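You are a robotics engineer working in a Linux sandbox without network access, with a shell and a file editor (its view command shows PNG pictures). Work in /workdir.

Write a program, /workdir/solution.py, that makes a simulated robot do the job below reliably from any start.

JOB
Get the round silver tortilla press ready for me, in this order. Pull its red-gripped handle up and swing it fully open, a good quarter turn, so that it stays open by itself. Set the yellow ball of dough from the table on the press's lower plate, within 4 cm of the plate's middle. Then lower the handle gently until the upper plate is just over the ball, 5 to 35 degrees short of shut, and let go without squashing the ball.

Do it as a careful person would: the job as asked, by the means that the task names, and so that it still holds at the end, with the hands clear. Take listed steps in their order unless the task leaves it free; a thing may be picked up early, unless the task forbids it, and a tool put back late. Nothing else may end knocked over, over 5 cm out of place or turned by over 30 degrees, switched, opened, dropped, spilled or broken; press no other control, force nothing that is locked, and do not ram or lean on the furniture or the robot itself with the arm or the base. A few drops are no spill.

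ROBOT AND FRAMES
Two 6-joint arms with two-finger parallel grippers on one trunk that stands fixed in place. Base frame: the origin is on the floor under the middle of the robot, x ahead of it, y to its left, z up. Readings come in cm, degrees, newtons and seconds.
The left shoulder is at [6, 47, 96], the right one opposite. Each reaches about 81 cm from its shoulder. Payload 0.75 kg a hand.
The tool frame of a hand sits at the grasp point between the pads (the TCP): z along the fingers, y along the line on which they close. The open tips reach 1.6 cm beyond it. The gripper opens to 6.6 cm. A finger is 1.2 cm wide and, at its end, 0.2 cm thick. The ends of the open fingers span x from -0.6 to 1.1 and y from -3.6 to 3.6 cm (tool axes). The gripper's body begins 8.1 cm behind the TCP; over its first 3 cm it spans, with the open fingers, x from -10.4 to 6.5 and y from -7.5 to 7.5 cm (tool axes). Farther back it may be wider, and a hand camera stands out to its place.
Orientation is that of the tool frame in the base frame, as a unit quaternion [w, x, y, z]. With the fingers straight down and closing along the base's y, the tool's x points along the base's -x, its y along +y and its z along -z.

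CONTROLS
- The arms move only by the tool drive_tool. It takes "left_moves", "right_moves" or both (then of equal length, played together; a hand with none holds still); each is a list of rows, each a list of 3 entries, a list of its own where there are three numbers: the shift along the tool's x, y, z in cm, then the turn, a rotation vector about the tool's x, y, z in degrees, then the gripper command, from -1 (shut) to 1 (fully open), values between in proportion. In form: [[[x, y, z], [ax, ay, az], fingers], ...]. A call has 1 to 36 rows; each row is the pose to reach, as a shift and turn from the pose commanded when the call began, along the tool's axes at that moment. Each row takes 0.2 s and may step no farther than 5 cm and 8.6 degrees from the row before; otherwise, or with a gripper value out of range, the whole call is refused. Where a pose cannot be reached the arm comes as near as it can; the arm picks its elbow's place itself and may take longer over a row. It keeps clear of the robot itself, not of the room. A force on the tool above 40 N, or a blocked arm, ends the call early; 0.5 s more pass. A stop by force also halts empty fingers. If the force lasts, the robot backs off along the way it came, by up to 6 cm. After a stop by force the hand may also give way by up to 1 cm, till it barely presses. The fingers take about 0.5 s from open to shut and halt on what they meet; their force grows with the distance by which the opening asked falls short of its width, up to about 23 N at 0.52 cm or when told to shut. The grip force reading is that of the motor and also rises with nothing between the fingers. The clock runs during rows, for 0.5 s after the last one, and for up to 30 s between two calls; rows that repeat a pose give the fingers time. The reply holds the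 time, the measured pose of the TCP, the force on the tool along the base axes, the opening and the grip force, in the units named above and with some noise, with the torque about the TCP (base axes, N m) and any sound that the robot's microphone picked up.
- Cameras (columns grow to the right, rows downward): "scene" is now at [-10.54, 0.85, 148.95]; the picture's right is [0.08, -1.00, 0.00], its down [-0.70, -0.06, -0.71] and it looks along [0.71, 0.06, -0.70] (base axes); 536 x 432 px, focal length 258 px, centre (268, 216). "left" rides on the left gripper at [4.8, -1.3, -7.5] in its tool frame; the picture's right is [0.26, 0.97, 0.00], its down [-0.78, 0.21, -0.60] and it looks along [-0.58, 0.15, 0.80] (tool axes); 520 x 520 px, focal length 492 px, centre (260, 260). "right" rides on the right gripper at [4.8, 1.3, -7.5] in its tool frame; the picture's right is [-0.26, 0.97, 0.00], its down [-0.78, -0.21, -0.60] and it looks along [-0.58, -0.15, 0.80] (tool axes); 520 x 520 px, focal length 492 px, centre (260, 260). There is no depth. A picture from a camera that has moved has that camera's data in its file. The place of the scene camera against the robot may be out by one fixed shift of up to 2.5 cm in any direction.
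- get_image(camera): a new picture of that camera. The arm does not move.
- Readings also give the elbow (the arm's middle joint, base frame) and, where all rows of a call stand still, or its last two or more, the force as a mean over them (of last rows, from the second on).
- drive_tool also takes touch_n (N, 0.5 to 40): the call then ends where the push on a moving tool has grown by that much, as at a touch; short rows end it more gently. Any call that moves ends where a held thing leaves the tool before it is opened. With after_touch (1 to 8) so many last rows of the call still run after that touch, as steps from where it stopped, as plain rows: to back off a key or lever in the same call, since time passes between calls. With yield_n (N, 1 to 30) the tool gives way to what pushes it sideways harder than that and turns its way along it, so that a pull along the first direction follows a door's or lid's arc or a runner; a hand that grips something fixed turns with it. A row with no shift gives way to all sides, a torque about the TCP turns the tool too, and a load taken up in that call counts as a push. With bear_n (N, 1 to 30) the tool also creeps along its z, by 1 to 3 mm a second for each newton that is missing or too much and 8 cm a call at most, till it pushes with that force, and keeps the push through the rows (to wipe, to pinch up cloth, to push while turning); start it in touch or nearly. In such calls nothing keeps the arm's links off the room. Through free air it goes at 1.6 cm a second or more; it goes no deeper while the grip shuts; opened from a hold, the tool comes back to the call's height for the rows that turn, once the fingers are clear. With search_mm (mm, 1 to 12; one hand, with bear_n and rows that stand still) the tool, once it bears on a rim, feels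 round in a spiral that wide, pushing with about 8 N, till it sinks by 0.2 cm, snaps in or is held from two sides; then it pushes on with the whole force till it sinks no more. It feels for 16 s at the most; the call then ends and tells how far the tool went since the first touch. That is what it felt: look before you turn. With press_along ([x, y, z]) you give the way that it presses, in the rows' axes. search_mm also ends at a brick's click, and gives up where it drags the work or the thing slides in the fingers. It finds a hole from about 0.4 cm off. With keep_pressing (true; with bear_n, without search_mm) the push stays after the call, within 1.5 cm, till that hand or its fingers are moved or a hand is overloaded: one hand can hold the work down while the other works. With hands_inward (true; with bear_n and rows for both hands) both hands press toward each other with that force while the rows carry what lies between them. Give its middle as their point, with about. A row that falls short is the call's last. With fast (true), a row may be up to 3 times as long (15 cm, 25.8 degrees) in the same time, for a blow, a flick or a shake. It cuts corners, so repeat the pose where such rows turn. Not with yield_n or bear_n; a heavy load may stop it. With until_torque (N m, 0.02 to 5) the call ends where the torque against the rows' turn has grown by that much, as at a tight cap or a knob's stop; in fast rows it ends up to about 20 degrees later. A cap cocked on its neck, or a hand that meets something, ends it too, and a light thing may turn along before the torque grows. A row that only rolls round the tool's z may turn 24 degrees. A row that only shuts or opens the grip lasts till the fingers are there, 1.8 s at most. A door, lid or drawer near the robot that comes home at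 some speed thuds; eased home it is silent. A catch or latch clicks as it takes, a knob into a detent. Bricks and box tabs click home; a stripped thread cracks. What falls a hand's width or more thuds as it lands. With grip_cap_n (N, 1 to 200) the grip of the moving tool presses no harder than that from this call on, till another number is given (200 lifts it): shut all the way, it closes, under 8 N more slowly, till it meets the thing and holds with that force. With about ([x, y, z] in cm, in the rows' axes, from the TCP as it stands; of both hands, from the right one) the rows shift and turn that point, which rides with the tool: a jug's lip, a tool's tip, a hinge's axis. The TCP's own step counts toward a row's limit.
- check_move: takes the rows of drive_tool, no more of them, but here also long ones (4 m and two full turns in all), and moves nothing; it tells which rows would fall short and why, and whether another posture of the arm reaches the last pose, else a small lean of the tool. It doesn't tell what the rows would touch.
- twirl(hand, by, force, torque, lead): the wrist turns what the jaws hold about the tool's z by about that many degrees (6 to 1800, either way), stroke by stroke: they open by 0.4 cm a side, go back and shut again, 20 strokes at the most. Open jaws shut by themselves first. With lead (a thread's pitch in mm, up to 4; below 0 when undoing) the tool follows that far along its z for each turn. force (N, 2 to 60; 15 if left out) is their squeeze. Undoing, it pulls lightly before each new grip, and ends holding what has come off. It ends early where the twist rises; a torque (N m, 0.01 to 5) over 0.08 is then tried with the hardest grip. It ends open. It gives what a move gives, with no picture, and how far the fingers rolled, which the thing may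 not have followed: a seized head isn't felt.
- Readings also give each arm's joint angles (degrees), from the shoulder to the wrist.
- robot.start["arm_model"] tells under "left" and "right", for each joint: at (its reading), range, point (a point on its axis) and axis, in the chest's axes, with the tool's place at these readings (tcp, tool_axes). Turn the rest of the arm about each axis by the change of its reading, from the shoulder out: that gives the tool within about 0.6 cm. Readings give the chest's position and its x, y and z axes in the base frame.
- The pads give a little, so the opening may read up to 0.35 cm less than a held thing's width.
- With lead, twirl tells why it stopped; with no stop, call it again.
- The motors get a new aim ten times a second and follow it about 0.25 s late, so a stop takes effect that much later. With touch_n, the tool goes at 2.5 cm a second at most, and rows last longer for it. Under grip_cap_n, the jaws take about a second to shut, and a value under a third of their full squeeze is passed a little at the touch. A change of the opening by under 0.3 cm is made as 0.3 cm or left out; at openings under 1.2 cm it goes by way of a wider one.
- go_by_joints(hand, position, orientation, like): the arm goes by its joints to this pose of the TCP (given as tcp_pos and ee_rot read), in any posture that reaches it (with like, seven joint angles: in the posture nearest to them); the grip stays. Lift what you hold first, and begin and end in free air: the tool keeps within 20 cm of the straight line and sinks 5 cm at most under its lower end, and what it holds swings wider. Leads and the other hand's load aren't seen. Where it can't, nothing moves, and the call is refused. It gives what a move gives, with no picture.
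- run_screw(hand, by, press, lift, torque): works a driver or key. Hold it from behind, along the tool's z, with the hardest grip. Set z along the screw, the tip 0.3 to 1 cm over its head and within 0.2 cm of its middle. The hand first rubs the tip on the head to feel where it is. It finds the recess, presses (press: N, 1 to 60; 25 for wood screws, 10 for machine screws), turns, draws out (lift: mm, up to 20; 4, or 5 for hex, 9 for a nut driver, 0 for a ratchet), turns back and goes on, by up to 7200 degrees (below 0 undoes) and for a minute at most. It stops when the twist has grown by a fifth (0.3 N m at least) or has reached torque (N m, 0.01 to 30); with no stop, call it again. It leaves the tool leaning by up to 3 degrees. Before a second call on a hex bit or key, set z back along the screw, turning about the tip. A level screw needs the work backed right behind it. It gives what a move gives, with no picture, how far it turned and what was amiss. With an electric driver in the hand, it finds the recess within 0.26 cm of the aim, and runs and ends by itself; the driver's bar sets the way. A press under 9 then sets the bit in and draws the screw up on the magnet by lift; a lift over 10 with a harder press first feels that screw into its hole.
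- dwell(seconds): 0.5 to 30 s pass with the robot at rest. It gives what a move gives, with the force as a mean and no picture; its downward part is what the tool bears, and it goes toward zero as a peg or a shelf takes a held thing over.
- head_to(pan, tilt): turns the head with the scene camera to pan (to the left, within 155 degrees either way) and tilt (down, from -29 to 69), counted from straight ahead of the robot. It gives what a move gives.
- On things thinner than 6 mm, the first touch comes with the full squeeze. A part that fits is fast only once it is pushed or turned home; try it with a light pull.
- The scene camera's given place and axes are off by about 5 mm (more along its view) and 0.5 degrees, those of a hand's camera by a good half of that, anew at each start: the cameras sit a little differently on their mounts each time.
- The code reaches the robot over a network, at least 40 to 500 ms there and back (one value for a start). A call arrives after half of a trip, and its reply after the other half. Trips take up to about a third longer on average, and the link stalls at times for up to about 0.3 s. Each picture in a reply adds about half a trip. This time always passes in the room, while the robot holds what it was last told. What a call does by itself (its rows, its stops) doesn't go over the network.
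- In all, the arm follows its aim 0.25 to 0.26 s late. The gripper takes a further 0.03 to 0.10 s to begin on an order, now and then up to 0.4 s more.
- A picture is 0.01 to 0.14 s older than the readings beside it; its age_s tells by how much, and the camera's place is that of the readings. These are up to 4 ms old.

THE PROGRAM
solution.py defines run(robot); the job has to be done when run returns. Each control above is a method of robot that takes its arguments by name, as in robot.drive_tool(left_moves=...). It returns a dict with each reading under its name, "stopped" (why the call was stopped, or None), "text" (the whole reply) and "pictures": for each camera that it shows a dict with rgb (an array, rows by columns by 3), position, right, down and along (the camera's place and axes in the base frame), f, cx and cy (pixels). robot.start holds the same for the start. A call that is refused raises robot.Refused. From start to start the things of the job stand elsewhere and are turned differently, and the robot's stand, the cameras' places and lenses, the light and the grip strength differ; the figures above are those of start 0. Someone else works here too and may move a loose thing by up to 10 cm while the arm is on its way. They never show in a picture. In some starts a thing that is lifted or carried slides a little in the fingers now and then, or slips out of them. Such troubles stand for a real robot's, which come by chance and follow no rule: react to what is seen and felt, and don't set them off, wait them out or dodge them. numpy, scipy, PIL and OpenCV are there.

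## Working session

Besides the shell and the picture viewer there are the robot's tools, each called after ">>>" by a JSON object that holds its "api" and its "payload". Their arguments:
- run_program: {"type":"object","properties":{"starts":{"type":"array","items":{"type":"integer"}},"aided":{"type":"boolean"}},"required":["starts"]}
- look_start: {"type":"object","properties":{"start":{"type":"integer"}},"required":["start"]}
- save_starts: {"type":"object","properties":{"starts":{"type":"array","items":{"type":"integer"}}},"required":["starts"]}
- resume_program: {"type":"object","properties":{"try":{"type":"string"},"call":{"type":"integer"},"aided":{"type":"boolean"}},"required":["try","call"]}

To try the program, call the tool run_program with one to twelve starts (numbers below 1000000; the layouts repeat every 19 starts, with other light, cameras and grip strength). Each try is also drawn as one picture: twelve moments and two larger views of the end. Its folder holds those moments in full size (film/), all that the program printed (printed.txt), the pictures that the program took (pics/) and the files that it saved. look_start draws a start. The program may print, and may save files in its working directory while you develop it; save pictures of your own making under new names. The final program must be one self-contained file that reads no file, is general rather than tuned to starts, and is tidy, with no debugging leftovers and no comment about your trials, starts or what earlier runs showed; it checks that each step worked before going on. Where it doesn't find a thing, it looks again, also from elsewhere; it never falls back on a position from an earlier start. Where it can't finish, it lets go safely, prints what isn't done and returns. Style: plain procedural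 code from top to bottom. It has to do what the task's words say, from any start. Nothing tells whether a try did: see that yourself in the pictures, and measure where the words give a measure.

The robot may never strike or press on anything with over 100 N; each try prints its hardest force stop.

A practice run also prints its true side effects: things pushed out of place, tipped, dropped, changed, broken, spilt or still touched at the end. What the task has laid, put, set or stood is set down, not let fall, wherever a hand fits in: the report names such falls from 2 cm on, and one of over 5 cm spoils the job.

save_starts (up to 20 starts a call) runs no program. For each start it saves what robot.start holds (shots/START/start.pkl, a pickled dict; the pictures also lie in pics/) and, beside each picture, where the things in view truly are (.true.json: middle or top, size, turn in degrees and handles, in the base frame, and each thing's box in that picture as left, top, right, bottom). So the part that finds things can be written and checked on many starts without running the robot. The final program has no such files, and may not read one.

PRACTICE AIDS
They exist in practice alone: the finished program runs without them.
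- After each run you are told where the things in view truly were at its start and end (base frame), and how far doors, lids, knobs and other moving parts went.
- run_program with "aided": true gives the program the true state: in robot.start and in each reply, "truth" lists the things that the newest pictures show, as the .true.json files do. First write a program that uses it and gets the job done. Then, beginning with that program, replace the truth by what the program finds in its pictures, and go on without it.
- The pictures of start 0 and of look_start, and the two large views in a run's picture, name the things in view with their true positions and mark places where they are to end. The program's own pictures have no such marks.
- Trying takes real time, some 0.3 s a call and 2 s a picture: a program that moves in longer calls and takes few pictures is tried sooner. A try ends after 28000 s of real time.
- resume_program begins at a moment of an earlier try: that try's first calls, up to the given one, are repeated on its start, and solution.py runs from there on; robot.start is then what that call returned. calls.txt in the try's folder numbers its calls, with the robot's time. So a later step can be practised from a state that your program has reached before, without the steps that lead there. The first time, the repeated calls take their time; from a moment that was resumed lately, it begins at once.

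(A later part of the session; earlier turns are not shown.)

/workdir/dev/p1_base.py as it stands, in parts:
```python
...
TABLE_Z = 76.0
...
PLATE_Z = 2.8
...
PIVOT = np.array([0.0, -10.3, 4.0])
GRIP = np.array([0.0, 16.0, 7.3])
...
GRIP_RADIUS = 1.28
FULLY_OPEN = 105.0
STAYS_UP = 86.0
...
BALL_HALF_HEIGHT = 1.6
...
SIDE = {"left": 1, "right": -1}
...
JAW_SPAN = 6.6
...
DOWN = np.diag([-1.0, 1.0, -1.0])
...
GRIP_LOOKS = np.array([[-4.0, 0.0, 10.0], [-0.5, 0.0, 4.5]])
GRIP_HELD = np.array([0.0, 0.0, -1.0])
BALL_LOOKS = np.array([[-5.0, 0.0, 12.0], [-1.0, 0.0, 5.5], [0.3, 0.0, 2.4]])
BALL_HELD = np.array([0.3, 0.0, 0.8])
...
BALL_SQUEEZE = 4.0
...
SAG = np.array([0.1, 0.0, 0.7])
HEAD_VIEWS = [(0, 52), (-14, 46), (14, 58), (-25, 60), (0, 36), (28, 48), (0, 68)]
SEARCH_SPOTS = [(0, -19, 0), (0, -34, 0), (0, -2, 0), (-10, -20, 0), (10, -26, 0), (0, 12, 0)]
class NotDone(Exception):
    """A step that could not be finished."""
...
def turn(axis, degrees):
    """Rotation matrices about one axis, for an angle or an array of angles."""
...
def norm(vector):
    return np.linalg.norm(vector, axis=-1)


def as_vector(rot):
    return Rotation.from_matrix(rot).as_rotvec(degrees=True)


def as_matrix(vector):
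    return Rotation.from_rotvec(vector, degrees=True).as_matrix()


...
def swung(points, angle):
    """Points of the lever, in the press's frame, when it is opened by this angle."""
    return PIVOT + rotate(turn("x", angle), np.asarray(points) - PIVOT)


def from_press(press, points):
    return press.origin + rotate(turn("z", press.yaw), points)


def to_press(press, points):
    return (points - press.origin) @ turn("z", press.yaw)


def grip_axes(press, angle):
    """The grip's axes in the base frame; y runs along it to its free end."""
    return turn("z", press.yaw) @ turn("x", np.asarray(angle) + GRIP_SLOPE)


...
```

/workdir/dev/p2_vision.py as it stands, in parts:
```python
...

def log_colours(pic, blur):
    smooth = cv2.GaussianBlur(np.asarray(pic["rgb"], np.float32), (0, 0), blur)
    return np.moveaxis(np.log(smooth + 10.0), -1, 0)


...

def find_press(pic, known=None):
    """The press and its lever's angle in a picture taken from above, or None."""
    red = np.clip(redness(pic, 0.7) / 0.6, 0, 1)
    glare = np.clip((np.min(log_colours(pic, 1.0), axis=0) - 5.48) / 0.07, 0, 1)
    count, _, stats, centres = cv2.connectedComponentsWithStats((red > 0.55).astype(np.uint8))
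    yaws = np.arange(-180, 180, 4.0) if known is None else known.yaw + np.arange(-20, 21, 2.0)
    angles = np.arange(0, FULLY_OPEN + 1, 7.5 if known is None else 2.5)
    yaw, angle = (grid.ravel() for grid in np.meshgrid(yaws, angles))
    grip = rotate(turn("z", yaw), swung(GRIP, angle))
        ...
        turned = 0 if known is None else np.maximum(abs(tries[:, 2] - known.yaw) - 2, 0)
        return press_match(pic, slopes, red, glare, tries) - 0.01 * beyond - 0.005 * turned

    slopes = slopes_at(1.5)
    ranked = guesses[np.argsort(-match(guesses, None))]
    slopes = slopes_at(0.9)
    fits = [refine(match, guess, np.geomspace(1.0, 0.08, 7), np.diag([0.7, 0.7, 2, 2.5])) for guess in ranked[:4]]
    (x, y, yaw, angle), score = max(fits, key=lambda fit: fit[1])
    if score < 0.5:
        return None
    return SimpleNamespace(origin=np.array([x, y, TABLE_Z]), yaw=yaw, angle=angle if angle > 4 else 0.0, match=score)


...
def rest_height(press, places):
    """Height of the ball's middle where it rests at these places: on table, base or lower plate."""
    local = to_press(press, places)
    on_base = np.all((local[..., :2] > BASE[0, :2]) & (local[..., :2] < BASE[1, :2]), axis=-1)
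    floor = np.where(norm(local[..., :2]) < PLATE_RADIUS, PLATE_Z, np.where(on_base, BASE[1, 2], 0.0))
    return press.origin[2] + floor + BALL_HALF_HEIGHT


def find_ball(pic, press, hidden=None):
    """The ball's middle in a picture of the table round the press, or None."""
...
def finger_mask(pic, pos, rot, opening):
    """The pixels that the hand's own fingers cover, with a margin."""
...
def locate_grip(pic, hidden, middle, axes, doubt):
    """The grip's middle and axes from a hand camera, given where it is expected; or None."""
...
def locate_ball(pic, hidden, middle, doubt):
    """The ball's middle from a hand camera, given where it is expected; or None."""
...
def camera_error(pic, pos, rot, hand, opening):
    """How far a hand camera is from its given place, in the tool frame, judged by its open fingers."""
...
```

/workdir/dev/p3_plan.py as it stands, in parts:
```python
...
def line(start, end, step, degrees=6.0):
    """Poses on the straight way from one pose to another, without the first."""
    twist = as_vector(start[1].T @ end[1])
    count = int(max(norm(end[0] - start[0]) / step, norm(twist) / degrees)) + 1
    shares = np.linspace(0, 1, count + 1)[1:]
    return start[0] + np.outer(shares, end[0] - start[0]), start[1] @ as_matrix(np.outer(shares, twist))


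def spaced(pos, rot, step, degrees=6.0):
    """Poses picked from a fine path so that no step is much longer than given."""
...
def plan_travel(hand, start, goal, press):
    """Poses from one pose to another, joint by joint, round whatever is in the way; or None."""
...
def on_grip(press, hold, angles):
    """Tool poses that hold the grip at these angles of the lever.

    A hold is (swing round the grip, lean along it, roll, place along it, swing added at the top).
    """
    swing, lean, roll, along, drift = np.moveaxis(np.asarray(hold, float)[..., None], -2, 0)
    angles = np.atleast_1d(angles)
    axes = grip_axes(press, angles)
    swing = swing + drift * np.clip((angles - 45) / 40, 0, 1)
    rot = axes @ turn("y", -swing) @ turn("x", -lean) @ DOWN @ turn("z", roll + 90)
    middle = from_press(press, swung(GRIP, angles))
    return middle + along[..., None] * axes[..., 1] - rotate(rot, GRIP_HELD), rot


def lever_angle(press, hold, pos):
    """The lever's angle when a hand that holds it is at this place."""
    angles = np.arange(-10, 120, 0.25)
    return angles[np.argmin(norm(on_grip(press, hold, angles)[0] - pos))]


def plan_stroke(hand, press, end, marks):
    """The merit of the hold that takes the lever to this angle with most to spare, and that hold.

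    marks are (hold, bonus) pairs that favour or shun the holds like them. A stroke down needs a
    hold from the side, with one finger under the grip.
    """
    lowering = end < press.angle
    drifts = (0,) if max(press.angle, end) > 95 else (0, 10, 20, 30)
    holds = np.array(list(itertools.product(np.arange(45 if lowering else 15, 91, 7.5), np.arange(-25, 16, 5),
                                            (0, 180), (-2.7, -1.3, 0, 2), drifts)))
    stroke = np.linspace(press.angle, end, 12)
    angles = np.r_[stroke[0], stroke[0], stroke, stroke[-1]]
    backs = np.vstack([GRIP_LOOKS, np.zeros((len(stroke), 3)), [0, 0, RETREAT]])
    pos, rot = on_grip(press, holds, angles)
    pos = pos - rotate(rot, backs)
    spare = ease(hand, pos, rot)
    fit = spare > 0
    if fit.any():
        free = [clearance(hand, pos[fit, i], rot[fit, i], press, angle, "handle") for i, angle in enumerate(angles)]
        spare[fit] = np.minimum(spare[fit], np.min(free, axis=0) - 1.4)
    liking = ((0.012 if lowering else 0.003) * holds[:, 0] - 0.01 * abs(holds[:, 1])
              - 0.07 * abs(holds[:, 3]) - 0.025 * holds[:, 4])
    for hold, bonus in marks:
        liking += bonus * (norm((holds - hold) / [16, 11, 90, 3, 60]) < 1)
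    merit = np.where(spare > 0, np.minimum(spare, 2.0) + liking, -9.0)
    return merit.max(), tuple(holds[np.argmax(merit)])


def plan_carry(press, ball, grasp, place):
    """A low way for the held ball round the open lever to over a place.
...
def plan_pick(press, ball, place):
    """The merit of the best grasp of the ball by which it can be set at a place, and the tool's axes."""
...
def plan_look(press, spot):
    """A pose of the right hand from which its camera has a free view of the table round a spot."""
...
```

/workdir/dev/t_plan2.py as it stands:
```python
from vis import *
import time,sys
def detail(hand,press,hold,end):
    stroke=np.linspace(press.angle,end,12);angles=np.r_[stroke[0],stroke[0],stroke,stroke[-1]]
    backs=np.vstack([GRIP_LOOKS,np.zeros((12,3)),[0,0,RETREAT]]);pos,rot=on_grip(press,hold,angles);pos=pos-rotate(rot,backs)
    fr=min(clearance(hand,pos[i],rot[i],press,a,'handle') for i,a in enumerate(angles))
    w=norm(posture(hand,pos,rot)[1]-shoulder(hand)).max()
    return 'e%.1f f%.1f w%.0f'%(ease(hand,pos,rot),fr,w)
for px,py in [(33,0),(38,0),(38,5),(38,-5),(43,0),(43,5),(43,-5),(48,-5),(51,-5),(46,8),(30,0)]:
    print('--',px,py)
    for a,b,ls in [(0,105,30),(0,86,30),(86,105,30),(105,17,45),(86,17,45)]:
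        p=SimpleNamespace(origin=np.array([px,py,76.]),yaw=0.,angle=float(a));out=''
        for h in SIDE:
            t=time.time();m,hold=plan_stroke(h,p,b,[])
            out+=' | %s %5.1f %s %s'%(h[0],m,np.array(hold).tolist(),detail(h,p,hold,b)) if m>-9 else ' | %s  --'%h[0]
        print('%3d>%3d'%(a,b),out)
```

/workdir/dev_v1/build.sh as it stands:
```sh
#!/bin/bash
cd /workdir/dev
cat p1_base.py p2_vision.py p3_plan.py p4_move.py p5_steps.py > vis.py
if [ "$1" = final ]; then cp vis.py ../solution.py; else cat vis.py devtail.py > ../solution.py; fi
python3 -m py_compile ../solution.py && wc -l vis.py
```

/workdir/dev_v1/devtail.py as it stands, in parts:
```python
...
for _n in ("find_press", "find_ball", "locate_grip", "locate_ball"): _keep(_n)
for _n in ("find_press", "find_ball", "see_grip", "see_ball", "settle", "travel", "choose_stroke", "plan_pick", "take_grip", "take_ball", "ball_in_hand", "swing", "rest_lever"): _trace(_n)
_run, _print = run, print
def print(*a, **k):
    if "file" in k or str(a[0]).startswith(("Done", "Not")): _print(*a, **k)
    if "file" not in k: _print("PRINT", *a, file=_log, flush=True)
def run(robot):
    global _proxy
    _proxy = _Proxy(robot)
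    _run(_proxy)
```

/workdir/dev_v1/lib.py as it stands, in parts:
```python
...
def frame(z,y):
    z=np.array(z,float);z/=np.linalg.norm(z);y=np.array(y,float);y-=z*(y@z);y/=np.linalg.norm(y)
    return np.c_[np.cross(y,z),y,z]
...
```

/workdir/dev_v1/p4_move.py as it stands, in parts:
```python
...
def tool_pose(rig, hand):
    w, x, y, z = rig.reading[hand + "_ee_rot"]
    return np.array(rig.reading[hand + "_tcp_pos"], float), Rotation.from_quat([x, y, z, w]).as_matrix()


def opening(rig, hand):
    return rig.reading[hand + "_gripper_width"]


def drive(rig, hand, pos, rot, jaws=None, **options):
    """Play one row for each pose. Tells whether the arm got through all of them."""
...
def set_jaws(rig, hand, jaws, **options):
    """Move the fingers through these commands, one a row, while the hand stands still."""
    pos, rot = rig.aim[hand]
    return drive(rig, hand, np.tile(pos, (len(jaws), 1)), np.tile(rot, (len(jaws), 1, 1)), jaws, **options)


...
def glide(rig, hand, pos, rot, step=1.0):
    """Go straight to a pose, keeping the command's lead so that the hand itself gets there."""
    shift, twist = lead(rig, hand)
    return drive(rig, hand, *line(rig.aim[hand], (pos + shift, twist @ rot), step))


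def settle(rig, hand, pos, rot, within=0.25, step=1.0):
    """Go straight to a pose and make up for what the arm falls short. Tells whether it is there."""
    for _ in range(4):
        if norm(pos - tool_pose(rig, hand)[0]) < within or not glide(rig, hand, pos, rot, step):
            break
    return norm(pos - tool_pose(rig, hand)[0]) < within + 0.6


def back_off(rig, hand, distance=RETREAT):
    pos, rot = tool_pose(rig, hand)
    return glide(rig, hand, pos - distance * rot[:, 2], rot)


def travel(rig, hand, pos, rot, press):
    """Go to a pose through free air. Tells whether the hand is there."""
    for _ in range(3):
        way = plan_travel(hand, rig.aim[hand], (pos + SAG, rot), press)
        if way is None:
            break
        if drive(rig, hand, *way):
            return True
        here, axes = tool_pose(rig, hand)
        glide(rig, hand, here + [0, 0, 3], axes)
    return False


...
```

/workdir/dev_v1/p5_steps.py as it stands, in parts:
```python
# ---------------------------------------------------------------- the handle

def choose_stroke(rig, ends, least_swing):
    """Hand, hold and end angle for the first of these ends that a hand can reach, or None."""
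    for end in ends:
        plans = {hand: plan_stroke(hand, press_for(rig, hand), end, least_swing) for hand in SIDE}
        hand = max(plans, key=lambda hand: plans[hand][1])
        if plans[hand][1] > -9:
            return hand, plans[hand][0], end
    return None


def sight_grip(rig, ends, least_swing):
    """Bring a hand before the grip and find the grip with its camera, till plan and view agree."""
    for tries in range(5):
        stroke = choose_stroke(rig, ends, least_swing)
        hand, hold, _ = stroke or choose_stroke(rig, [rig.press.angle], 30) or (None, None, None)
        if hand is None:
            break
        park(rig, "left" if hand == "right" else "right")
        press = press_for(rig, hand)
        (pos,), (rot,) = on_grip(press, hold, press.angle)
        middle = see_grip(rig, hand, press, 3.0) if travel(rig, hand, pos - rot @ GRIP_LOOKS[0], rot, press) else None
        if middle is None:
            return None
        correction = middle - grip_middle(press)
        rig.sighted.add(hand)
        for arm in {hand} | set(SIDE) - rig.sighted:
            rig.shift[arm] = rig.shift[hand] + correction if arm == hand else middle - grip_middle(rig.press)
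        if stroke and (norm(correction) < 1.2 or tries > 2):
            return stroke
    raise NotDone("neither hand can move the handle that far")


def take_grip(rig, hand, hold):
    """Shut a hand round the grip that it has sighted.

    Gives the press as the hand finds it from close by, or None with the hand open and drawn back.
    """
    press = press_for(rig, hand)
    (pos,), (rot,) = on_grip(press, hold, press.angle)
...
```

```bash
cd /workdir/dev; python3 - <<'EOF'
s=open('p3_plan.py').read()
s=s.replace("np.clip((angles - 45) / 40, 0, 1)","np.clip((angles - 20) / (STAYS_UP - 20), 0, 1)")
s=s.replace('''    A hold is (swing round the grip, lean along it, roll, place along it, swing added at the top).''','''    A hold is (swing round the grip, lean along it, roll, place along it, drift). The drift is swing
    that is added on the way up, with the grip turning between the fingers; it lengthens the reach.''')
s=s.replace('''    drifts = (0,) if max(press.angle, end) > 95 else (0, 10, 20, 30)
    holds = np.array(list(itertools.product(np.arange(45 if lowering else 15, 91, 7.5), np.arange(-25, 16, 5),
                                            (0, 180), (-2.7, -1.3, 0, 2), drifts)))
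''','''    holds = np.array(list(itertools.product(np.arange(15, 91, 7.5), np.arange(-25, 16, 5), (0, 180),
                                            (-2.7, -1.3, 0, 2), (0, 20, 40, 55, 70))))
    holds = holds[(holds[:, 0] >= 45) | ((holds[:, 4] == 0) & (not lowering))]
''')
s=s.replace("0.025 * holds[:, 4]","0.01 * holds[:, 4]")
s=s.replace('''marks are (hold, bonus) pairs that favour or shun the holds like them. A stroke down needs a
    hold from the side, with one finger under the grip.''','''marks are (hold, bonus) pairs that favour or shun the holds like them. A stroke down, or one with
    drift, needs a hold from the side, with one finger under the grip.''')
open('p3_plan.py','w').write(s)

s=open('p2_vision.py').read()
s=s.replace("def find_press(pic, known=None):","def find_press(pic, known=None, least=0.5):").replace("if score < 0.5:","if score < least:")
s=s.replace('''def log_colours(''','''def shrunk(pic, factor):
    small = cv2.resize(np.asarray(pic["rgb"]), None, fx=1 / factor, fy=1 / factor, interpolation=cv2.INTER_AREA)
    return dict(pic, rgb=small, **{key: pic[key] / factor for key in ("f", "cx", "cy")})


def log_colours(''')
open('p2_vision.py','w').write(s)

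s=open('p4_move.py').read()
a=s.index('def travel(');
s=s[:a]+'''def follow(rig, hand, pos, rot):
    """Play a path, and take it up again where joint friction has set off a stop. Tells whether it got through."""
    holding = opening(rig, hand)
    for _ in range(3):
        if drive(rig, hand, pos, rot):
            return True
        here, axes = tool_pose(rig, hand)
        done = np.argmin(norm(pos - here) + norm(as_vector(axes.T @ rot)) / 10)
        if opening(rig, hand) < holding - 0.7 or norm(pos[done] - here) > 3:
            break
        join = line((here, axes), (pos[done], rot[done]), 0.7, 3.0)
        pos, rot = np.concatenate([join[0], pos[done + 1:]]), np.concatenate([join[1], rot[done + 1:]])
    return False


def travel(rig, hand, pos, rot, press):
    """Go to a pose through free air. Tells whether the hand is there."""
    for _ in range(3):
        way = plan_travel(hand, rig.aim[hand], (pos + SAG, rot), press)
        if way is None:
            break
        if drive(rig, hand, *way):
            return True
        here, axes = tool_pose(rig, hand)
        glide(rig, hand, here + [0, 0, 3], axes)
    return False


def park(rig, hand):
    """Bring a hand to rest at the robot's side, out of the scene camera's view of the table."""
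    rest = np.array([29.0, 45.0 * SIDE[hand], 110.0])
    if norm(tool_pose(rig, hand)[0] - rest) < 8:
        return
    unseen = SimpleNamespace(origin=np.array([45.0, 0.0, TABLE_Z]), yaw=0.0, angle=0.0)
    if not travel(rig, hand, rest, DOWN, press_for(rig, hand) if rig.press else unseen):
        rig.reading = rig.robot.go_by_joints(hand=hand, position=rest.tolist(), orientation=[0, 0, 1, 0])
        rig.aim[hand] = rest, DOWN


# ---------------------------------------------------------------- looking

def as_arrays(pic):
    return dict(pic, **{key: np.array(pic[key], float) for key in ("position", "right", "down", "along")})


def picture(rig, camera):
    return as_arrays(rig.robot.get_image(camera=camera)["pictures"][camera])


def hand_picture(rig, hand):
    """A picture from a hand's camera, with the camera's place put right, and the mask of the fingers."""
    pic, (pos, rot) = picture(rig, hand), tool_pose(rig, hand)
    pic["position"] += rot @ rig.camera_error[hand]
    return pic, finger_mask(pic, pos, rot, opening(rig, hand))


def moved(press, shift):
    return SimpleNamespace(origin=press.origin + shift, yaw=press.yaw, angle=press.angle)


def press_for(rig, hand):
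    """The press where this arm's readings place it, which is some cm from where the scene camera does."""
    return moved(rig.press, rig.shift[hand])


def survey(rig):
    """Get both arms out of the way and find the press, turning the head as needed. Gives the picture."""
    for hand in SIDE:
        park(rig, hand)
    for view in HEAD_VIEWS:
        if view != rig.view:
            rig.reading, rig.view = rig.robot.head_to(pan=view[0], tilt=view[1]), view
        pic = picture(rig, "scene")
        press = find_press(pic, rig.press)
        if press is not None:
            rig.press = press
            return pic
    raise NotDone("the press can't be found")


def search_ball(rig):
    """Look over the table with the right hand's camera. Gives the ball in the press's frame."""
    press = press_for(rig, "right")
    for spot in SEARCH_SPOTS:
        if not travel(rig, "right", *plan_look(press, from_press(press, spot)), press):
            continue
        pic, hidden = hand_picture(rig, "right")
        seen = find_press(shrunk(pic, 4), press, 0.25)
        seen = seen if seen and norm(seen.origin - press.origin) < 6 else press
        ball = find_ball(pic, seen, hidden)
        if ball is not None and locate_ball(pic, hidden, ball, 1.0) is not None:
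            return to_press(seen, ball)
    raise NotDone("the ball can't be found")


def grip_middle(press):
    return from_press(press, swung(GRIP, press.angle))


def see_grip(rig, hand, press, doubt):
    """The grip's middle as a hand's camera sees it, or None."""
    found = locate_grip(*hand_picture(rig, hand), grip_middle(press), grip_axes(press, press.angle), doubt)
    return found and found[0]


def see_ball(rig, expected, doubt):
    return locate_ball(*hand_picture(rig, "right"), expected, doubt)


'''
open('p4_move.py','w').write(s)

open('p5_steps.py','w').write('''# ---------------------------------------------------------------- the handle

def choose_stroke(rig, goal, marks):
    """The best (hand, hold, end) for taking the lever to an angle, or as far as upright on the way; or None."""
    plans = []
    for hand in SIDE:
        known = [(hold, bonus) for arm, hold, bonus in marks if arm == hand]
        for end, cost in ((goal, 0.0), (STAYS_UP, 0.5 if goal > STAYS_UP else 1.8)):
            if end == goal or min(goal, rig.press.angle + 10) < end < max(goal, rig.press.angle - 10):
                merit, hold = plan_stroke(hand, press_for(rig, hand), end, known)
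                plans += [(merit - cost, hand, hold, end)] if merit > -9 else []
    return max(plans)[1:] if plans else None


def sight_grip(rig, goal):
    """Bring a hand before the grip and find the grip with its camera, till plan and view agree.

    Gives the stroke that the hand is set for, or None if it doesn't see the grip.
    """
    marks = list(rig.failed)
    for tries in range(5):
        stroke = choose_stroke(rig, goal, marks)
        hand, hold, _ = stroke or choose_stroke(rig, rig.press.angle, marks) or (None, None, None)
        if hand is None:
            break
        park(rig, "left" if hand == "right" else "right")
        press = press_for(rig, hand)
        (pos,), (rot,) = on_grip(press, hold, press.angle)
        there = travel(rig, hand, pos - rot @ GRIP_LOOKS[0], rot, press)
        middle = see_grip(rig, hand, press, 3.0) if there else None
        if middle is None:
            rig.failed.append((hand, hold, -1.5))
            return None
        rig.sighted.add(hand)
        for arm in {hand} | (set(SIDE) - rig.sighted):
            rig.shift[arm] = middle - grip_middle(rig.press)
        if stroke and (norm(middle - grip_middle(press)) < 1.2 or tries > 2):
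            return stroke
        marks = rig.failed + [(hand, hold, 0.5)]
    raise NotDone("neither hand can move the handle that far")


def holds_grip(rig, hand):
    return 1.5 < opening(rig, hand) < 3.2


def let_go(rig, hand):
    """Take the strain off the arm, open the fingers and draw them back."""
    pos, rot = tool_pose(rig, hand)
    drive(rig, hand, *line(rig.aim[hand], (pos + SAG, rot), 0.5))
    widths = np.linspace(opening(rig, hand), JAW_SPAN, 5)[1:].clip(0, JAW_SPAN)
    set_jaws(rig, hand, np.r_[2 * widths / JAW_SPAN - 1, 1, 1])
    back_off(rig, hand)


def take_grip(rig, hand, hold):
    """Shut a hand round the grip that it has sighted.

    Gives the press as the hand finds it from close by, or None with the hand open and drawn back.
    """
    press = press_for(rig, hand)
    (pos,), (rot,) = on_grip(press, hold, press.angle)
    there = settle(rig, hand, pos - rot @ GRIP_LOOKS[1], rot, 0.5)
    middle = see_grip(rig, hand, press, 1.0) if there else None
    if middle is not None:
        rig.shift[hand] = middle - grip_middle(rig.press)
        press = press_for(rig, hand)
        (pos,), (rot,) = on_grip(press, hold, press.angle)
        if settle(rig, hand, pos, rot, 0.3):
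            set_jaws(rig, hand, [0.5, 0.1, -0.2, -1, -1, -1], grip_cap_n=10 if hold[4] else 200)
            if holds_grip(rig, hand):
                return press
    rig.failed.append((hand, hold, -1.5))
    let_go(rig, hand)
    return None


def swing(rig, hand, press, hold, end, pace):
    """Move the held lever along its arc by so many degrees a row. Tells whether it got to the end."""
    angles = np.linspace(press.angle, end, int(abs(end - press.angle) / pace) + 2)
    pos, rot = on_grip(press, hold, angles)
    fade = np.clip(1 - abs(angles - press.angle) / 30, 0, 1)[:, None]
    pos = pos + SAG + fade * (rig.aim[hand][0] - pos[0] - SAG)
    rot = as_matrix(fade * as_vector(rig.aim[hand][1] @ rot[0].T)) @ rot
    through = follow(rig, hand, pos[1:], rot[1:])
    press.angle = end if through else lever_angle(press, hold, tool_pose(rig, hand)[0])
    return through and holds_grip(rig, hand)


def stand_lever(rig, hand, press, hold, end):
    """Swing the held lever to an angle where it stays, the last part by what the scene camera shows."""
    way = np.sign(end - press.angle)
    going = swing(rig, hand, press, hold, end - way * min(7, abs(end - press.angle)), 2.5)
    for _ in range(4):
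        seen = find_press(picture(rig, "scene"), rig.press, 0.4)
        rig.press.angle = seen.angle if seen and abs(seen.angle - press.angle) < 12 else press.angle
        missing = way * (end - rig.press.angle) - 1
        if not going or missing < 1 or way * (press.angle - end) > 5:
            return going
        going = swing(rig, hand, press, hold, press.angle + way * min(missing, 5), 1.0)
    rig.press.angle = end
    return going


def rest_lever(rig, hand, press, hold):
    """Lower the held lever till the ball bears it. Tells whether that went well.

    For the last part the fingers open and the grip lies on the lower one, so that nothing can push
    it down. The hand camera shows when it parts from that finger.
    """
    if not swing(rig, hand, press, hold, 44.0, 2.0):
        return False
    pos, rot = tool_pose(rig, hand)
    angle = lever_angle(press, hold, pos)
    press = moved(press, pos - on_grip(press, hold, angle)[0][0])
    up, play = np.sign(rot[2, 1]), JAW_SPAN / 2 - GRIP_RADIUS
    shares = np.r_[0, 0, 0, np.linspace(0, 1, 10)]
    widths = np.where(shares > 0, np.interp(shares, [0, 1], [opening(rig, hand), JAW_SPAN]), 0)
    angles, jaws, deeper, heights = angle - 6 * shares, 2 * widths / JAW_SPAN - 1, 0.0, []
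    while angles[-1] > 4:
        pos, rot = on_grip(press, hold, angles)
        pos = pos + SAG + (up * play * shares)[:, None] * rot[:, :, 1] + deeper * rot[:, :, 2]
        here = rig.aim[hand]
        through = drive(rig, hand, pos, rot, jaws) if len(angles) > 5 else drive(rig, hand, *line(here, (pos[-1], rot[-1]), 0.3))
        press.angle = angles[-1]
        pos, rot = tool_pose(rig, hand)
        middle = see_grip(rig, hand, press, 1.0)
        if middle is not None:
            axis = grip_axes(press, press.angle)[:, 1]
            _, across, ahead = (middle + axis * ((pos - middle) @ axis) - pos) @ rot
            heights.append(up * across)
            print("ride", round(press.angle, 1), round(up * across + play, 2), round(ahead, 2), through)
            if press.angle < 36 and heights[-1] > np.median(heights[:3]) + 1.0:
                break
            deeper += np.clip(0.4 * (ahead - GRIP_HELD[2]), -0.5, 0.5)
        elif press.angle < 20:
            break
        angles, shares, jaws = np.array([press.angle - 3]), np.ones(1), 1.0
    back_off(rig, hand)
    rig.press.angle = 20.0
    return True


def move_lever(rig, goal):
    """Make one stroke of the lever toward an angle, and let go of it where it rests."""
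    stroke = sight_grip(rig, goal)
    press = stroke and take_grip(rig, *stroke[:2])
    if not press:
        return
    (hand, hold, end), start = stroke, press.angle
    if end < STAYS_UP and rest_lever(rig, hand, press, hold):
        return
    if end < STAYS_UP or not stand_lever(rig, hand, press, hold, end):
        rig.failed.append((hand, hold, -1.5))
        if holds_grip(rig, hand) and press.angle < STAYS_UP - 3:
            swing(rig, hand, press, hold, min(start + 1, STAYS_UP), 2.0)
            rig.press.angle = press.angle
    let_go(rig, hand)


def open_press(rig):
    rig.failed = []
    for _ in range(8):
        survey(rig)
        if rig.press.angle > FULLY_OPEN - 5:
            return
        move_lever(rig, FULLY_OPEN)
    raise NotDone("the press doesn't stay fully open")


def lower_lever(rig):
    rig.failed = []
    for _ in range(6):
        move_lever(rig, 17.0)
        survey(rig)
        if rig.press.angle < 5:
            raise NotDone("the press has shut too far")
        if rig.press.angle < 35:
            return
    raise NotDone("the handle isn't lowered far enough")


# ---------------------------------------------------------------- the ball

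def holds_ball(rig):
    return 3.6 < opening(rig, "right") < 5.4


def ball_in_hand(rig):
    """Where the held ball lies in the tool frame, or None if the fingers are empty."""
    if not holds_ball(rig):
        return None
    pos, rot = tool_pose(rig, "right")
    found = see_ball(rig, pos + rot @ BALL_HELD, 1.0)
    return BALL_HELD if found is None else (found - pos) @ rot


def take_ball(rig, press, ball, rot):
    """Close the right hand softly on the ball.

    Gives where it lies in the tool frame, or None with the hand open and drawn back.
    """
    if not travel(rig, "right", ball - rot @ BALL_LOOKS[0], rot, press):
        return None
    for doubt, offset in zip((5.0, 2.0, 1.0), [*BALL_LOOKS[1:], BALL_HELD]):
        ball = see_ball(rig, ball, doubt)
        if ball is None or not settle(rig, "right", ball - rot @ offset, rot, 0.25):
            back_off(rig, "right", 4)
            return None
    set_jaws(rig, "right", [-1] * 10, grip_cap_n=BALL_SQUEEZE)
    held = ball_in_hand(rig)
    if held is None or norm(held - BALL_HELD) > 1.0:
        let_go(rig, "right")
        return None
    return held


def set_ball_down(rig, place, rot):
    """Lower the held ball till its middle is at this place, and open. Tells whether it lies there."""
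    for height, within, step in ((1.3, 0.4, 1.0), (0.2, 0.2, 0.3)):
        held = ball_in_hand(rig)
        if held is not None:
            settle(rig, "right", place + [0, 0, height] - rot @ held, rot, within, step)
    if not holds_ball(rig):
        back_off(rig, "right", 4)
    set_jaws(rig, "right", [0.6, 0.8, 1, 1, 1])
    back_off(rig, "right")
    found = see_ball(rig, place, 2.0)
    return found is not None and norm(found[:2] - place[:2]) < 1.8


def move_ball(rig, press, ball, place, rot):
    """Pick the ball up and set it down with its middle at this place. Tells whether it lies there."""
    held = take_ball(rig, press, ball, rot)
    if held is None:
        return False
    pos, axes = tool_pose(rig, "right")
    miss = pos + axes @ held - ball
    print("miss", miss.round(2), "held", held.round(2))
    offset = miss * ([0.6, 0.6, 0.7] if norm(miss[:2]) < 4.5 else [0, 0, 0.7])
    press, place, ball = moved(press, offset), place + offset, ball + miss
    _, way, axes = plan_carry(press, ball, rot, place)
    if way is None:
        let_go(rig, "right")
        return False
    corners = [rig.aim["right"], *zip(way + SAG, axes)]
    parts = [line(a, b, 0.1, 0.3) for a, b in zip(corners, corners[1:])]
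    if follow(rig, "right", *spaced(*map(np.concatenate, zip(*parts)), 1.8)):
        return set_ball_down(rig, place, axes[-1])
    pos, axes = tool_pose(rig, "right")
    below = pos + axes @ held
    set_ball_down(rig, np.r_[below[:2], rest_height(press, below)], axes)
    return False


def load_press(rig):
    middle = np.array([0, 0, PLATE_Z + BALL_HALF_HEIGHT])
    placed = False
    for tries in range(8):
        ball = find_ball(survey(rig), rig.press)
        ball = None if ball is None else to_press(rig.press, ball)
        if rig.press.angle < STAYS_UP:
            raise NotDone("the press has fallen shut")
        if placed if ball is None else norm(ball[:2]) < 2.8:
            return
        if ball is None or tries % 3 == 2:
            ball = search_ball(rig)
        press = press_for(rig, "right")
        place = middle
        merit, rot = plan_pick(press, from_press(press, ball), from_press(press, place))
        print("merit", round(merit, 1))
        clearing = np.array([np.clip(ball[0], -3, 3), PIVOT[1] - 21, BALL_HALF_HEIGHT])
        if merit < 2.0 and norm(clearing - ball) > 5:
            other_merit, other = plan_pick(press, from_press(press, ball), from_press(press, clearing))
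            if other_merit > merit + 1:
                place, merit, rot = clearing, other_merit, other
        if merit <= -9:
            raise NotDone("the ball is out of reach")
        placed = move_ball(rig, press, from_press(press, ball), from_press(press, place), rot) and place is middle
    raise NotDone("the ball isn't on the plate")


# ---------------------------------------------------------------- the job

def run(robot):
    rig = SimpleNamespace(robot=robot, reading=robot.start, view=None, press=None, sighted=set(), failed=[],
                          aim={}, jaws={}, shift={}, camera_error={})
    for hand in SIDE:
        rig.aim[hand], rig.jaws[hand], rig.shift[hand] = tool_pose(rig, hand), 1.0, np.zeros(3)
        rig.camera_error[hand] = camera_error(as_arrays(robot.start["pictures"][hand]), *tool_pose(rig, hand),
                                              hand, opening(rig, hand))
    try:
        open_press(rig)
        load_press(rig)
        lower_lever(rig)
        print(f"Done: the ball is on the plate and the handle rests {rig.press.angle:.0f} degrees short of shut.")
    except (NotDone, robot.Refused) as problem:
        print("Not done:", problem)
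''')
s=open('devtail.py').read()
s=s.replace('"rest_lever")','"rest_lever", "search_ball", "set_ball_down", "stand_lever", "camera_error")')
open('devtail.py','w').write(s)
EOF
./build.sh; python3 t_plan2.py | grep -v "^ 86"
```

```text
1153 vis.py
-- 33 0
  0>105  | l  -- | r   0.0 [45.0, -15.0, 0.0, 0.0, 0.0] e0.1 f1.4 w58
  0> 86  | l   0.4 [45.0, 5.0, 0.0, 2.0, 55.0] e1.5 f2.4 w58 | r   0.0 [15.0, -15.0, 180.0, 0.0, 0.0] e0.1 f4.0 w60
105> 17  | l   1.3 [75.0, 5.0, 0.0, 0.0, 70.0] e1.2 f2.5 w59 | r   2.3 [52.5, 5.0, 0.0, -1.3, 20.0] e2.2 f3.4 w58
-- 38 0
  0>105  | l  -- | r   1.0 [52.5, -15.0, 0.0, -1.3, 0.0] e1.1 f2.6 w58
  0> 86  | l   1.1 [52.5, 5.0, 0.0, 2.0, 55.0] e2.6 f3.1 w57 | r   1.1 [52.5, -15.0, 0.0, -1.3, 0.0] e1.4 f2.6 w58
105> 17  | l  -- | r   2.2 [67.5, 0.0, 0.0, -1.3, 0.0] e1.5 f3.1 w58
-- 38 5
  0>105  | l   0.5 [52.5, 5.0, 0.0, 0.0, 70.0] e1.9 f2.5 w58 | r  --
  0> 86  | l   1.3 [52.5, 5.0, 0.0, 2.0, 40.0] e3.1 f3.1 w57 | r  --
105> 17  | l   2.0 [82.5, 5.0, 0.0, 2.0, 55.0] e1.8 f3.8 w57 | r   2.0 [52.5, -10.0, 0.0, -2.7, 0.0] e1.7 f3.1 w58
-- 38 -5
  0>105  | l  -- | r   1.2 [15.0, -10.0, 0.0, -1.3, 0.0] e1.4 f3.7 w58
  0> 86  | l   0.7 [52.5, 5.0, 0.0, 2.0, 70.0] e1.5 f3.1 w58 | r   1.6 [15.0, -10.0, 180.0, -1.3, 0.0] e1.8 f3.7 w57
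105> 17  | l  -- | r   2.8 [82.5, 5.0, 0.0, 0.0, 0.0] e2.0 f3.2 w58
-- 43 0
  0>105  | l  -- | r   0.0 [52.5, -20.0, 0.0, -1.3, 0.0] e0.2 f2.1 w58
  0> 86  | l   1.2 [60.0, 5.0, 0.0, 2.0, 55.0] e2.9 f3.1 w57 | r   0.1 [52.5, -15.0, 0.0, -2.7, 0.0] e0.3 f1.9 w58
105> 17  | l  -- | r   2.0 [60.0, -10.0, 0.0, 0.0, 0.0] e1.4 f2.8 w58
-- 43 5
  0>105  | l   0.5 [60.0, 5.0, 0.0, 0.0, 70.0] e1.2 f2.5 w59 | r  --
  0> 86  | l   1.3 [60.0, 5.0, 0.0, 2.0, 40.0] e3.8 f3.1 w56 | r  --
105> 17  | l   1.7 [90.0, 5.0, 0.0, 0.0, 40.0] e1.2 f2.5 w59 | r   1.3 [52.5, -15.0, 0.0, -2.7, 0.0] e1.0 f2.6 w59
-- 43 -5
  0>105  | l  -- | r   0.7 [15.0, -10.0, 180.0, -2.7, 0.0] e1.0 f2.9 w59
  0> 86  | l   0.8 [67.5, 5.0, 0.0, 2.0, 70.0] e1.6 f2.9 w58 | r   1.6 [15.0, -20.0, 180.0, -1.3, 0.0] e2.3 f3.3 w58
105> 17  | l  -- | r   2.6 [75.0, 10.0, 0.0, -2.7, 0.0] e2.3 f3.5 w57
-- 48 -5
  0>105  | l  -- | r   0.6 [22.5, -20.0, 0.0, -2.7, 0.0] e0.9 f2.8 w58
  0> 86  | l  -0.2 [67.5, 5.0, 0.0, -1.3, 70.0] e0.7 f1.8 w59 | r   1.0 [22.5, -20.0, 0.0, -2.7, 0.0] e1.4 f2.8 w58
105> 17  | l  -- | r   2.1 [75.0, -10.0, 180.0, 2.0, 40.0] e2.0 f3.3 w58
-- 51 -5
  0>105  | l  -- | r   0.2 [22.5, -25.0, 180.0, -2.7, 0.0] e0.7 f2.0 w59
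  0> 86  | l  -- | r   0.2 [22.5, -25.0, 180.0, -2.7, 0.0] e0.8 f2.0 w59
105> 17  | l  -- | r   1.6 [75.0, 0.0, 0.0, -1.3, 0.0] e0.9 f2.2 w59
-- 46 8
  0>105  | l   0.7 [60.0, 10.0, 0.0, 0.0, 70.0] e1.4 f2.8 w58 | r  --
  0> 86  | l   1.4 [45.0, 0.0, 0.0, 2.0, 40.0] e1.8 f3.2 w58 | r  --
105> 17  | l   2.0 [90.0, 15.0, 0.0, -2.7, 40.0] e1.7 f3.2 w58 | r  --
-- 30 0
  0>105  | l  -- | r  --
  0> 86  | l  -- | r  --
105> 17  | l   1.2 [75.0, 0.0, 0.0, 2.0, 70.0] e1.8 f2.6 w58 | r   2.3 [52.5, 5.0, 0.0, -1.3, 20.0] e2.8 f3.4 w57
```

```bash
cd /workdir/dev; python3 - <<'EOF'
s=open('p3_plan.py').read()
s=s.replace('''    holds = holds[(holds[:, 0] >= 45) | ((holds[:, 4] == 0) & (not lowering))]
''','''    holds = holds[holds[:, 0] >= (45 if lowering else 30 * (holds[:, 4] > 0))]
''')
s=s.replace('''              - 0.07 * abs(holds[:, 3]) - 0.01 * holds[:, 4])''','''              - 0.07 * abs(holds[:, 3]) - 0.01 * holds[:, 4] * np.maximum(45 / holds[:, 0], 1) ** 2)''')
open('p3_plan.py','w').write(s)
s=open('devtail.py').read()
s=s.replace('''    _run(_proxy)
''','''    _run(_proxy)
    if _SIDEVIEW and _rig[0].press.angle < 35:
        rig = _rig[0]; press = press_for(rig, "right")
        rot = turn("z", 20) @ turn("y", -45) @ DOWN @ turn("z", 180)
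        if travel(rig, "right", from_press(press, [0, 0, 4.4]) - rot @ [-9, 0, 15], rot, press): picture(rig, "right")
        park(rig, "right")
_SIDEVIEW = True
_rig = []
_survey = survey
def survey(rig):
    _rig[:] = [rig]
    return _survey(rig)
''')
open('devtail.py','w').write(s)
EOF
./build.sh; python3 t_plan2.py | grep -A3 "^-- 3[03] "
```

```text
1153 vis.py
-- 33 0
  0>105  | l  -- | r   0.0 [45.0, -15.0, 0.0, 0.0, 0.0] e0.1 f1.4 w58
  0> 86  | l   0.9 [37.5, 5.0, 0.0, 2.0, 70.0] e3.7 f3.3 w56 | r   0.6 [37.5, -10.0, 180.0, -1.3, 20.0] e0.9 f2.7 w58
 86>105  | l   1.3 [82.5, 0.0, 180.0, 0.0, 55.0] e1.6 f3.0 w58 | r   2.2 [90.0, 5.0, 180.0, 0.0, 0.0] e2.1 f4.1 w38
--
-- 30 0
  0>105  | l  -- | r  -1.4 [30.0, -10.0, 180.0, 0.0, 70.0] e0.8 f1.6 w59
  0> 86  | l  -0.9 [30.0, 10.0, 0.0, 2.0, 70.0] e1.2 f2.2 w59 | r  -0.2 [30.0, -10.0, 180.0, 0.0, 20.0] e0.6 f1.6 w59
 86>105  | l   1.6 [90.0, 5.0, 0.0, 0.0, 55.0] e1.9 f4.0 w58 | r   2.2 [90.0, 5.0, 180.0, 0.0, 0.0] e2.2 f4.1 w37
```

>>> {"api": "run_program", "payload": {"starts": [19,3,8,9], "aided": true}}

```text
start 19: the program ran to its end; ended at 320 s after 164 calls; force stops 0; side effects: none; picture: runs/012_start19/film.png
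truly, at the start (base frame, cm): tortilla press lever middle [43.0, 1.6, 80.6], turned to -0.0 degrees (shut 0.0, open 105.0); masa ball middle [50.5, -34.7, 77.6], turned 137.0 degrees; tortilla press plate top [43.0, 0.0, 78.8], turned -180.0 degrees; tortilla press middle [43.0, -0.2, 79.5], turned -180.0 degrees
truly, at the end (base frame, cm): tortilla press lever middle [43.0, 1.1, 83.6], turned to 14.7 degrees (shut 0.0, open 105.0)
truly, parts that move: tortilla press lever turns from 0 (shut) to 105 (open) degrees: -0 at the start, -0 to 100 on the way, 14.7 at the end
Done: the ball is on the plate and the handle rests 14 degrees short of shut.

start 3: the program ran to its end; ended at 287 s after 148 calls; force stops 0; side effects: none; picture: runs/012_start3/film.png
truly, at the start (base frame, cm): tortilla press lever middle [33.0, 1.6, 80.6], turned to -0.0 degrees (shut 0.0, open 105.0); masa ball middle [41.1, -18.2, 77.6], turned 54.0 degrees; tortilla press plate top [33.0, 0.0, 78.8], turned 180.0 degrees; tortilla press middle [33.0, -0.2, 79.5], turned 180.0 degrees; dried corn canister middle [52.0, -63.5, 81.5], turned -90.0 degrees; spoon middle [53.0, -49.0, 76.4], turned -180.0 degrees
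truly, at the end (base frame, cm): tortilla press lever middle [33.0, 0.9, 84.0], turned to 16.7 degrees (shut 0.0, open 105.0); masa ball middle [34.3, 0.1, 80.3], turned 52.0 degrees; spoon middle [53.0, -49.0, 76.4], turned -180.0 degrees; plantain chunk middle [55.7, 46.6, 78.7], turned 90.0 degrees; dried corn canister middle [52.0, -63.5, 81.5], turned -90.0 degrees; plantain chunk middle [58.0, 50.7, 78.7], turned 90.0 degrees; orange half middle [54.0, 27.5, 78.9], turned 90.0 degrees; side plate middle [58.0, 48.0, 76.6], turned 90.0 degrees; plantain chunk middle [60.4, 46.7, 78.7], turned 90.0 degrees
truly, parts that move: tortilla press lever turns from 0 (shut) to 105 (open) degrees: -0 at the start, -0 to 105 on the way, 16.7 at the end
Done: the ball is on the plate and the handle rests 16 degrees short of shut.

start 8: the program ran to its end; ended at 244 s after 134 calls; force stops 0; side effects: none; picture: runs/012_start8/film.png
truly, at the start (base frame, cm): tortilla press lever middle [43.0, 6.6, 80.6], turned to -0.0 degrees (shut 0.0, open 105.0); masa ball middle [48.3, -12.0, 77.6], turned 71.0 degrees; tortilla press plate top [43.0, 5.0, 78.8], turned 180.0 degrees
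truly, at the end (base frame, cm): tortilla press lever middle [43.0, 6.1, 83.5], turned to 14.2 degrees (shut 0.0, open 105.0); masa ball middle [43.2, 6.8, 80.4], turned 83.0 degrees
truly, parts that move: tortilla press lever turns from 0 (shut) to 105 (open) degrees: -0 at the start, -0 to 105 on the way, 14.2 at the end
Done: the ball is on the plate and the handle rests 12 degrees short of shut.

start 9: the program ran to its end; ended at 298 s after 168 calls; force stops 9, the hardest at 40 N; side effects: none; picture: runs/012_start9/film.png
truly, at the start (base frame, cm): tortilla press lever middle [48.0, -3.4, 80.6], turned to -0.0 degrees (shut 0.0, open 105.0); masa ball middle [43.6, -39.2, 77.6], turned -28.0 degrees; tortilla press plate top [48.0, -5.0, 78.8], turned 180.0 degrees
truly, at the end (base frame, cm): tortilla press lever middle [47.7, -4.2, 83.8], turned to 15.5 degrees (shut 0.0, open 105.0); tortilla press plate top [47.7, -5.2, 78.8], turned -179.0 degrees
truly, parts that move: tortilla press lever turns from 0 (shut) to 105 (open) degrees: -0 at the start, -0 to 105 on the way, 15.5 at the end
Done: the ball is on the plate and the handle rests 15 degrees short of shut.
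```

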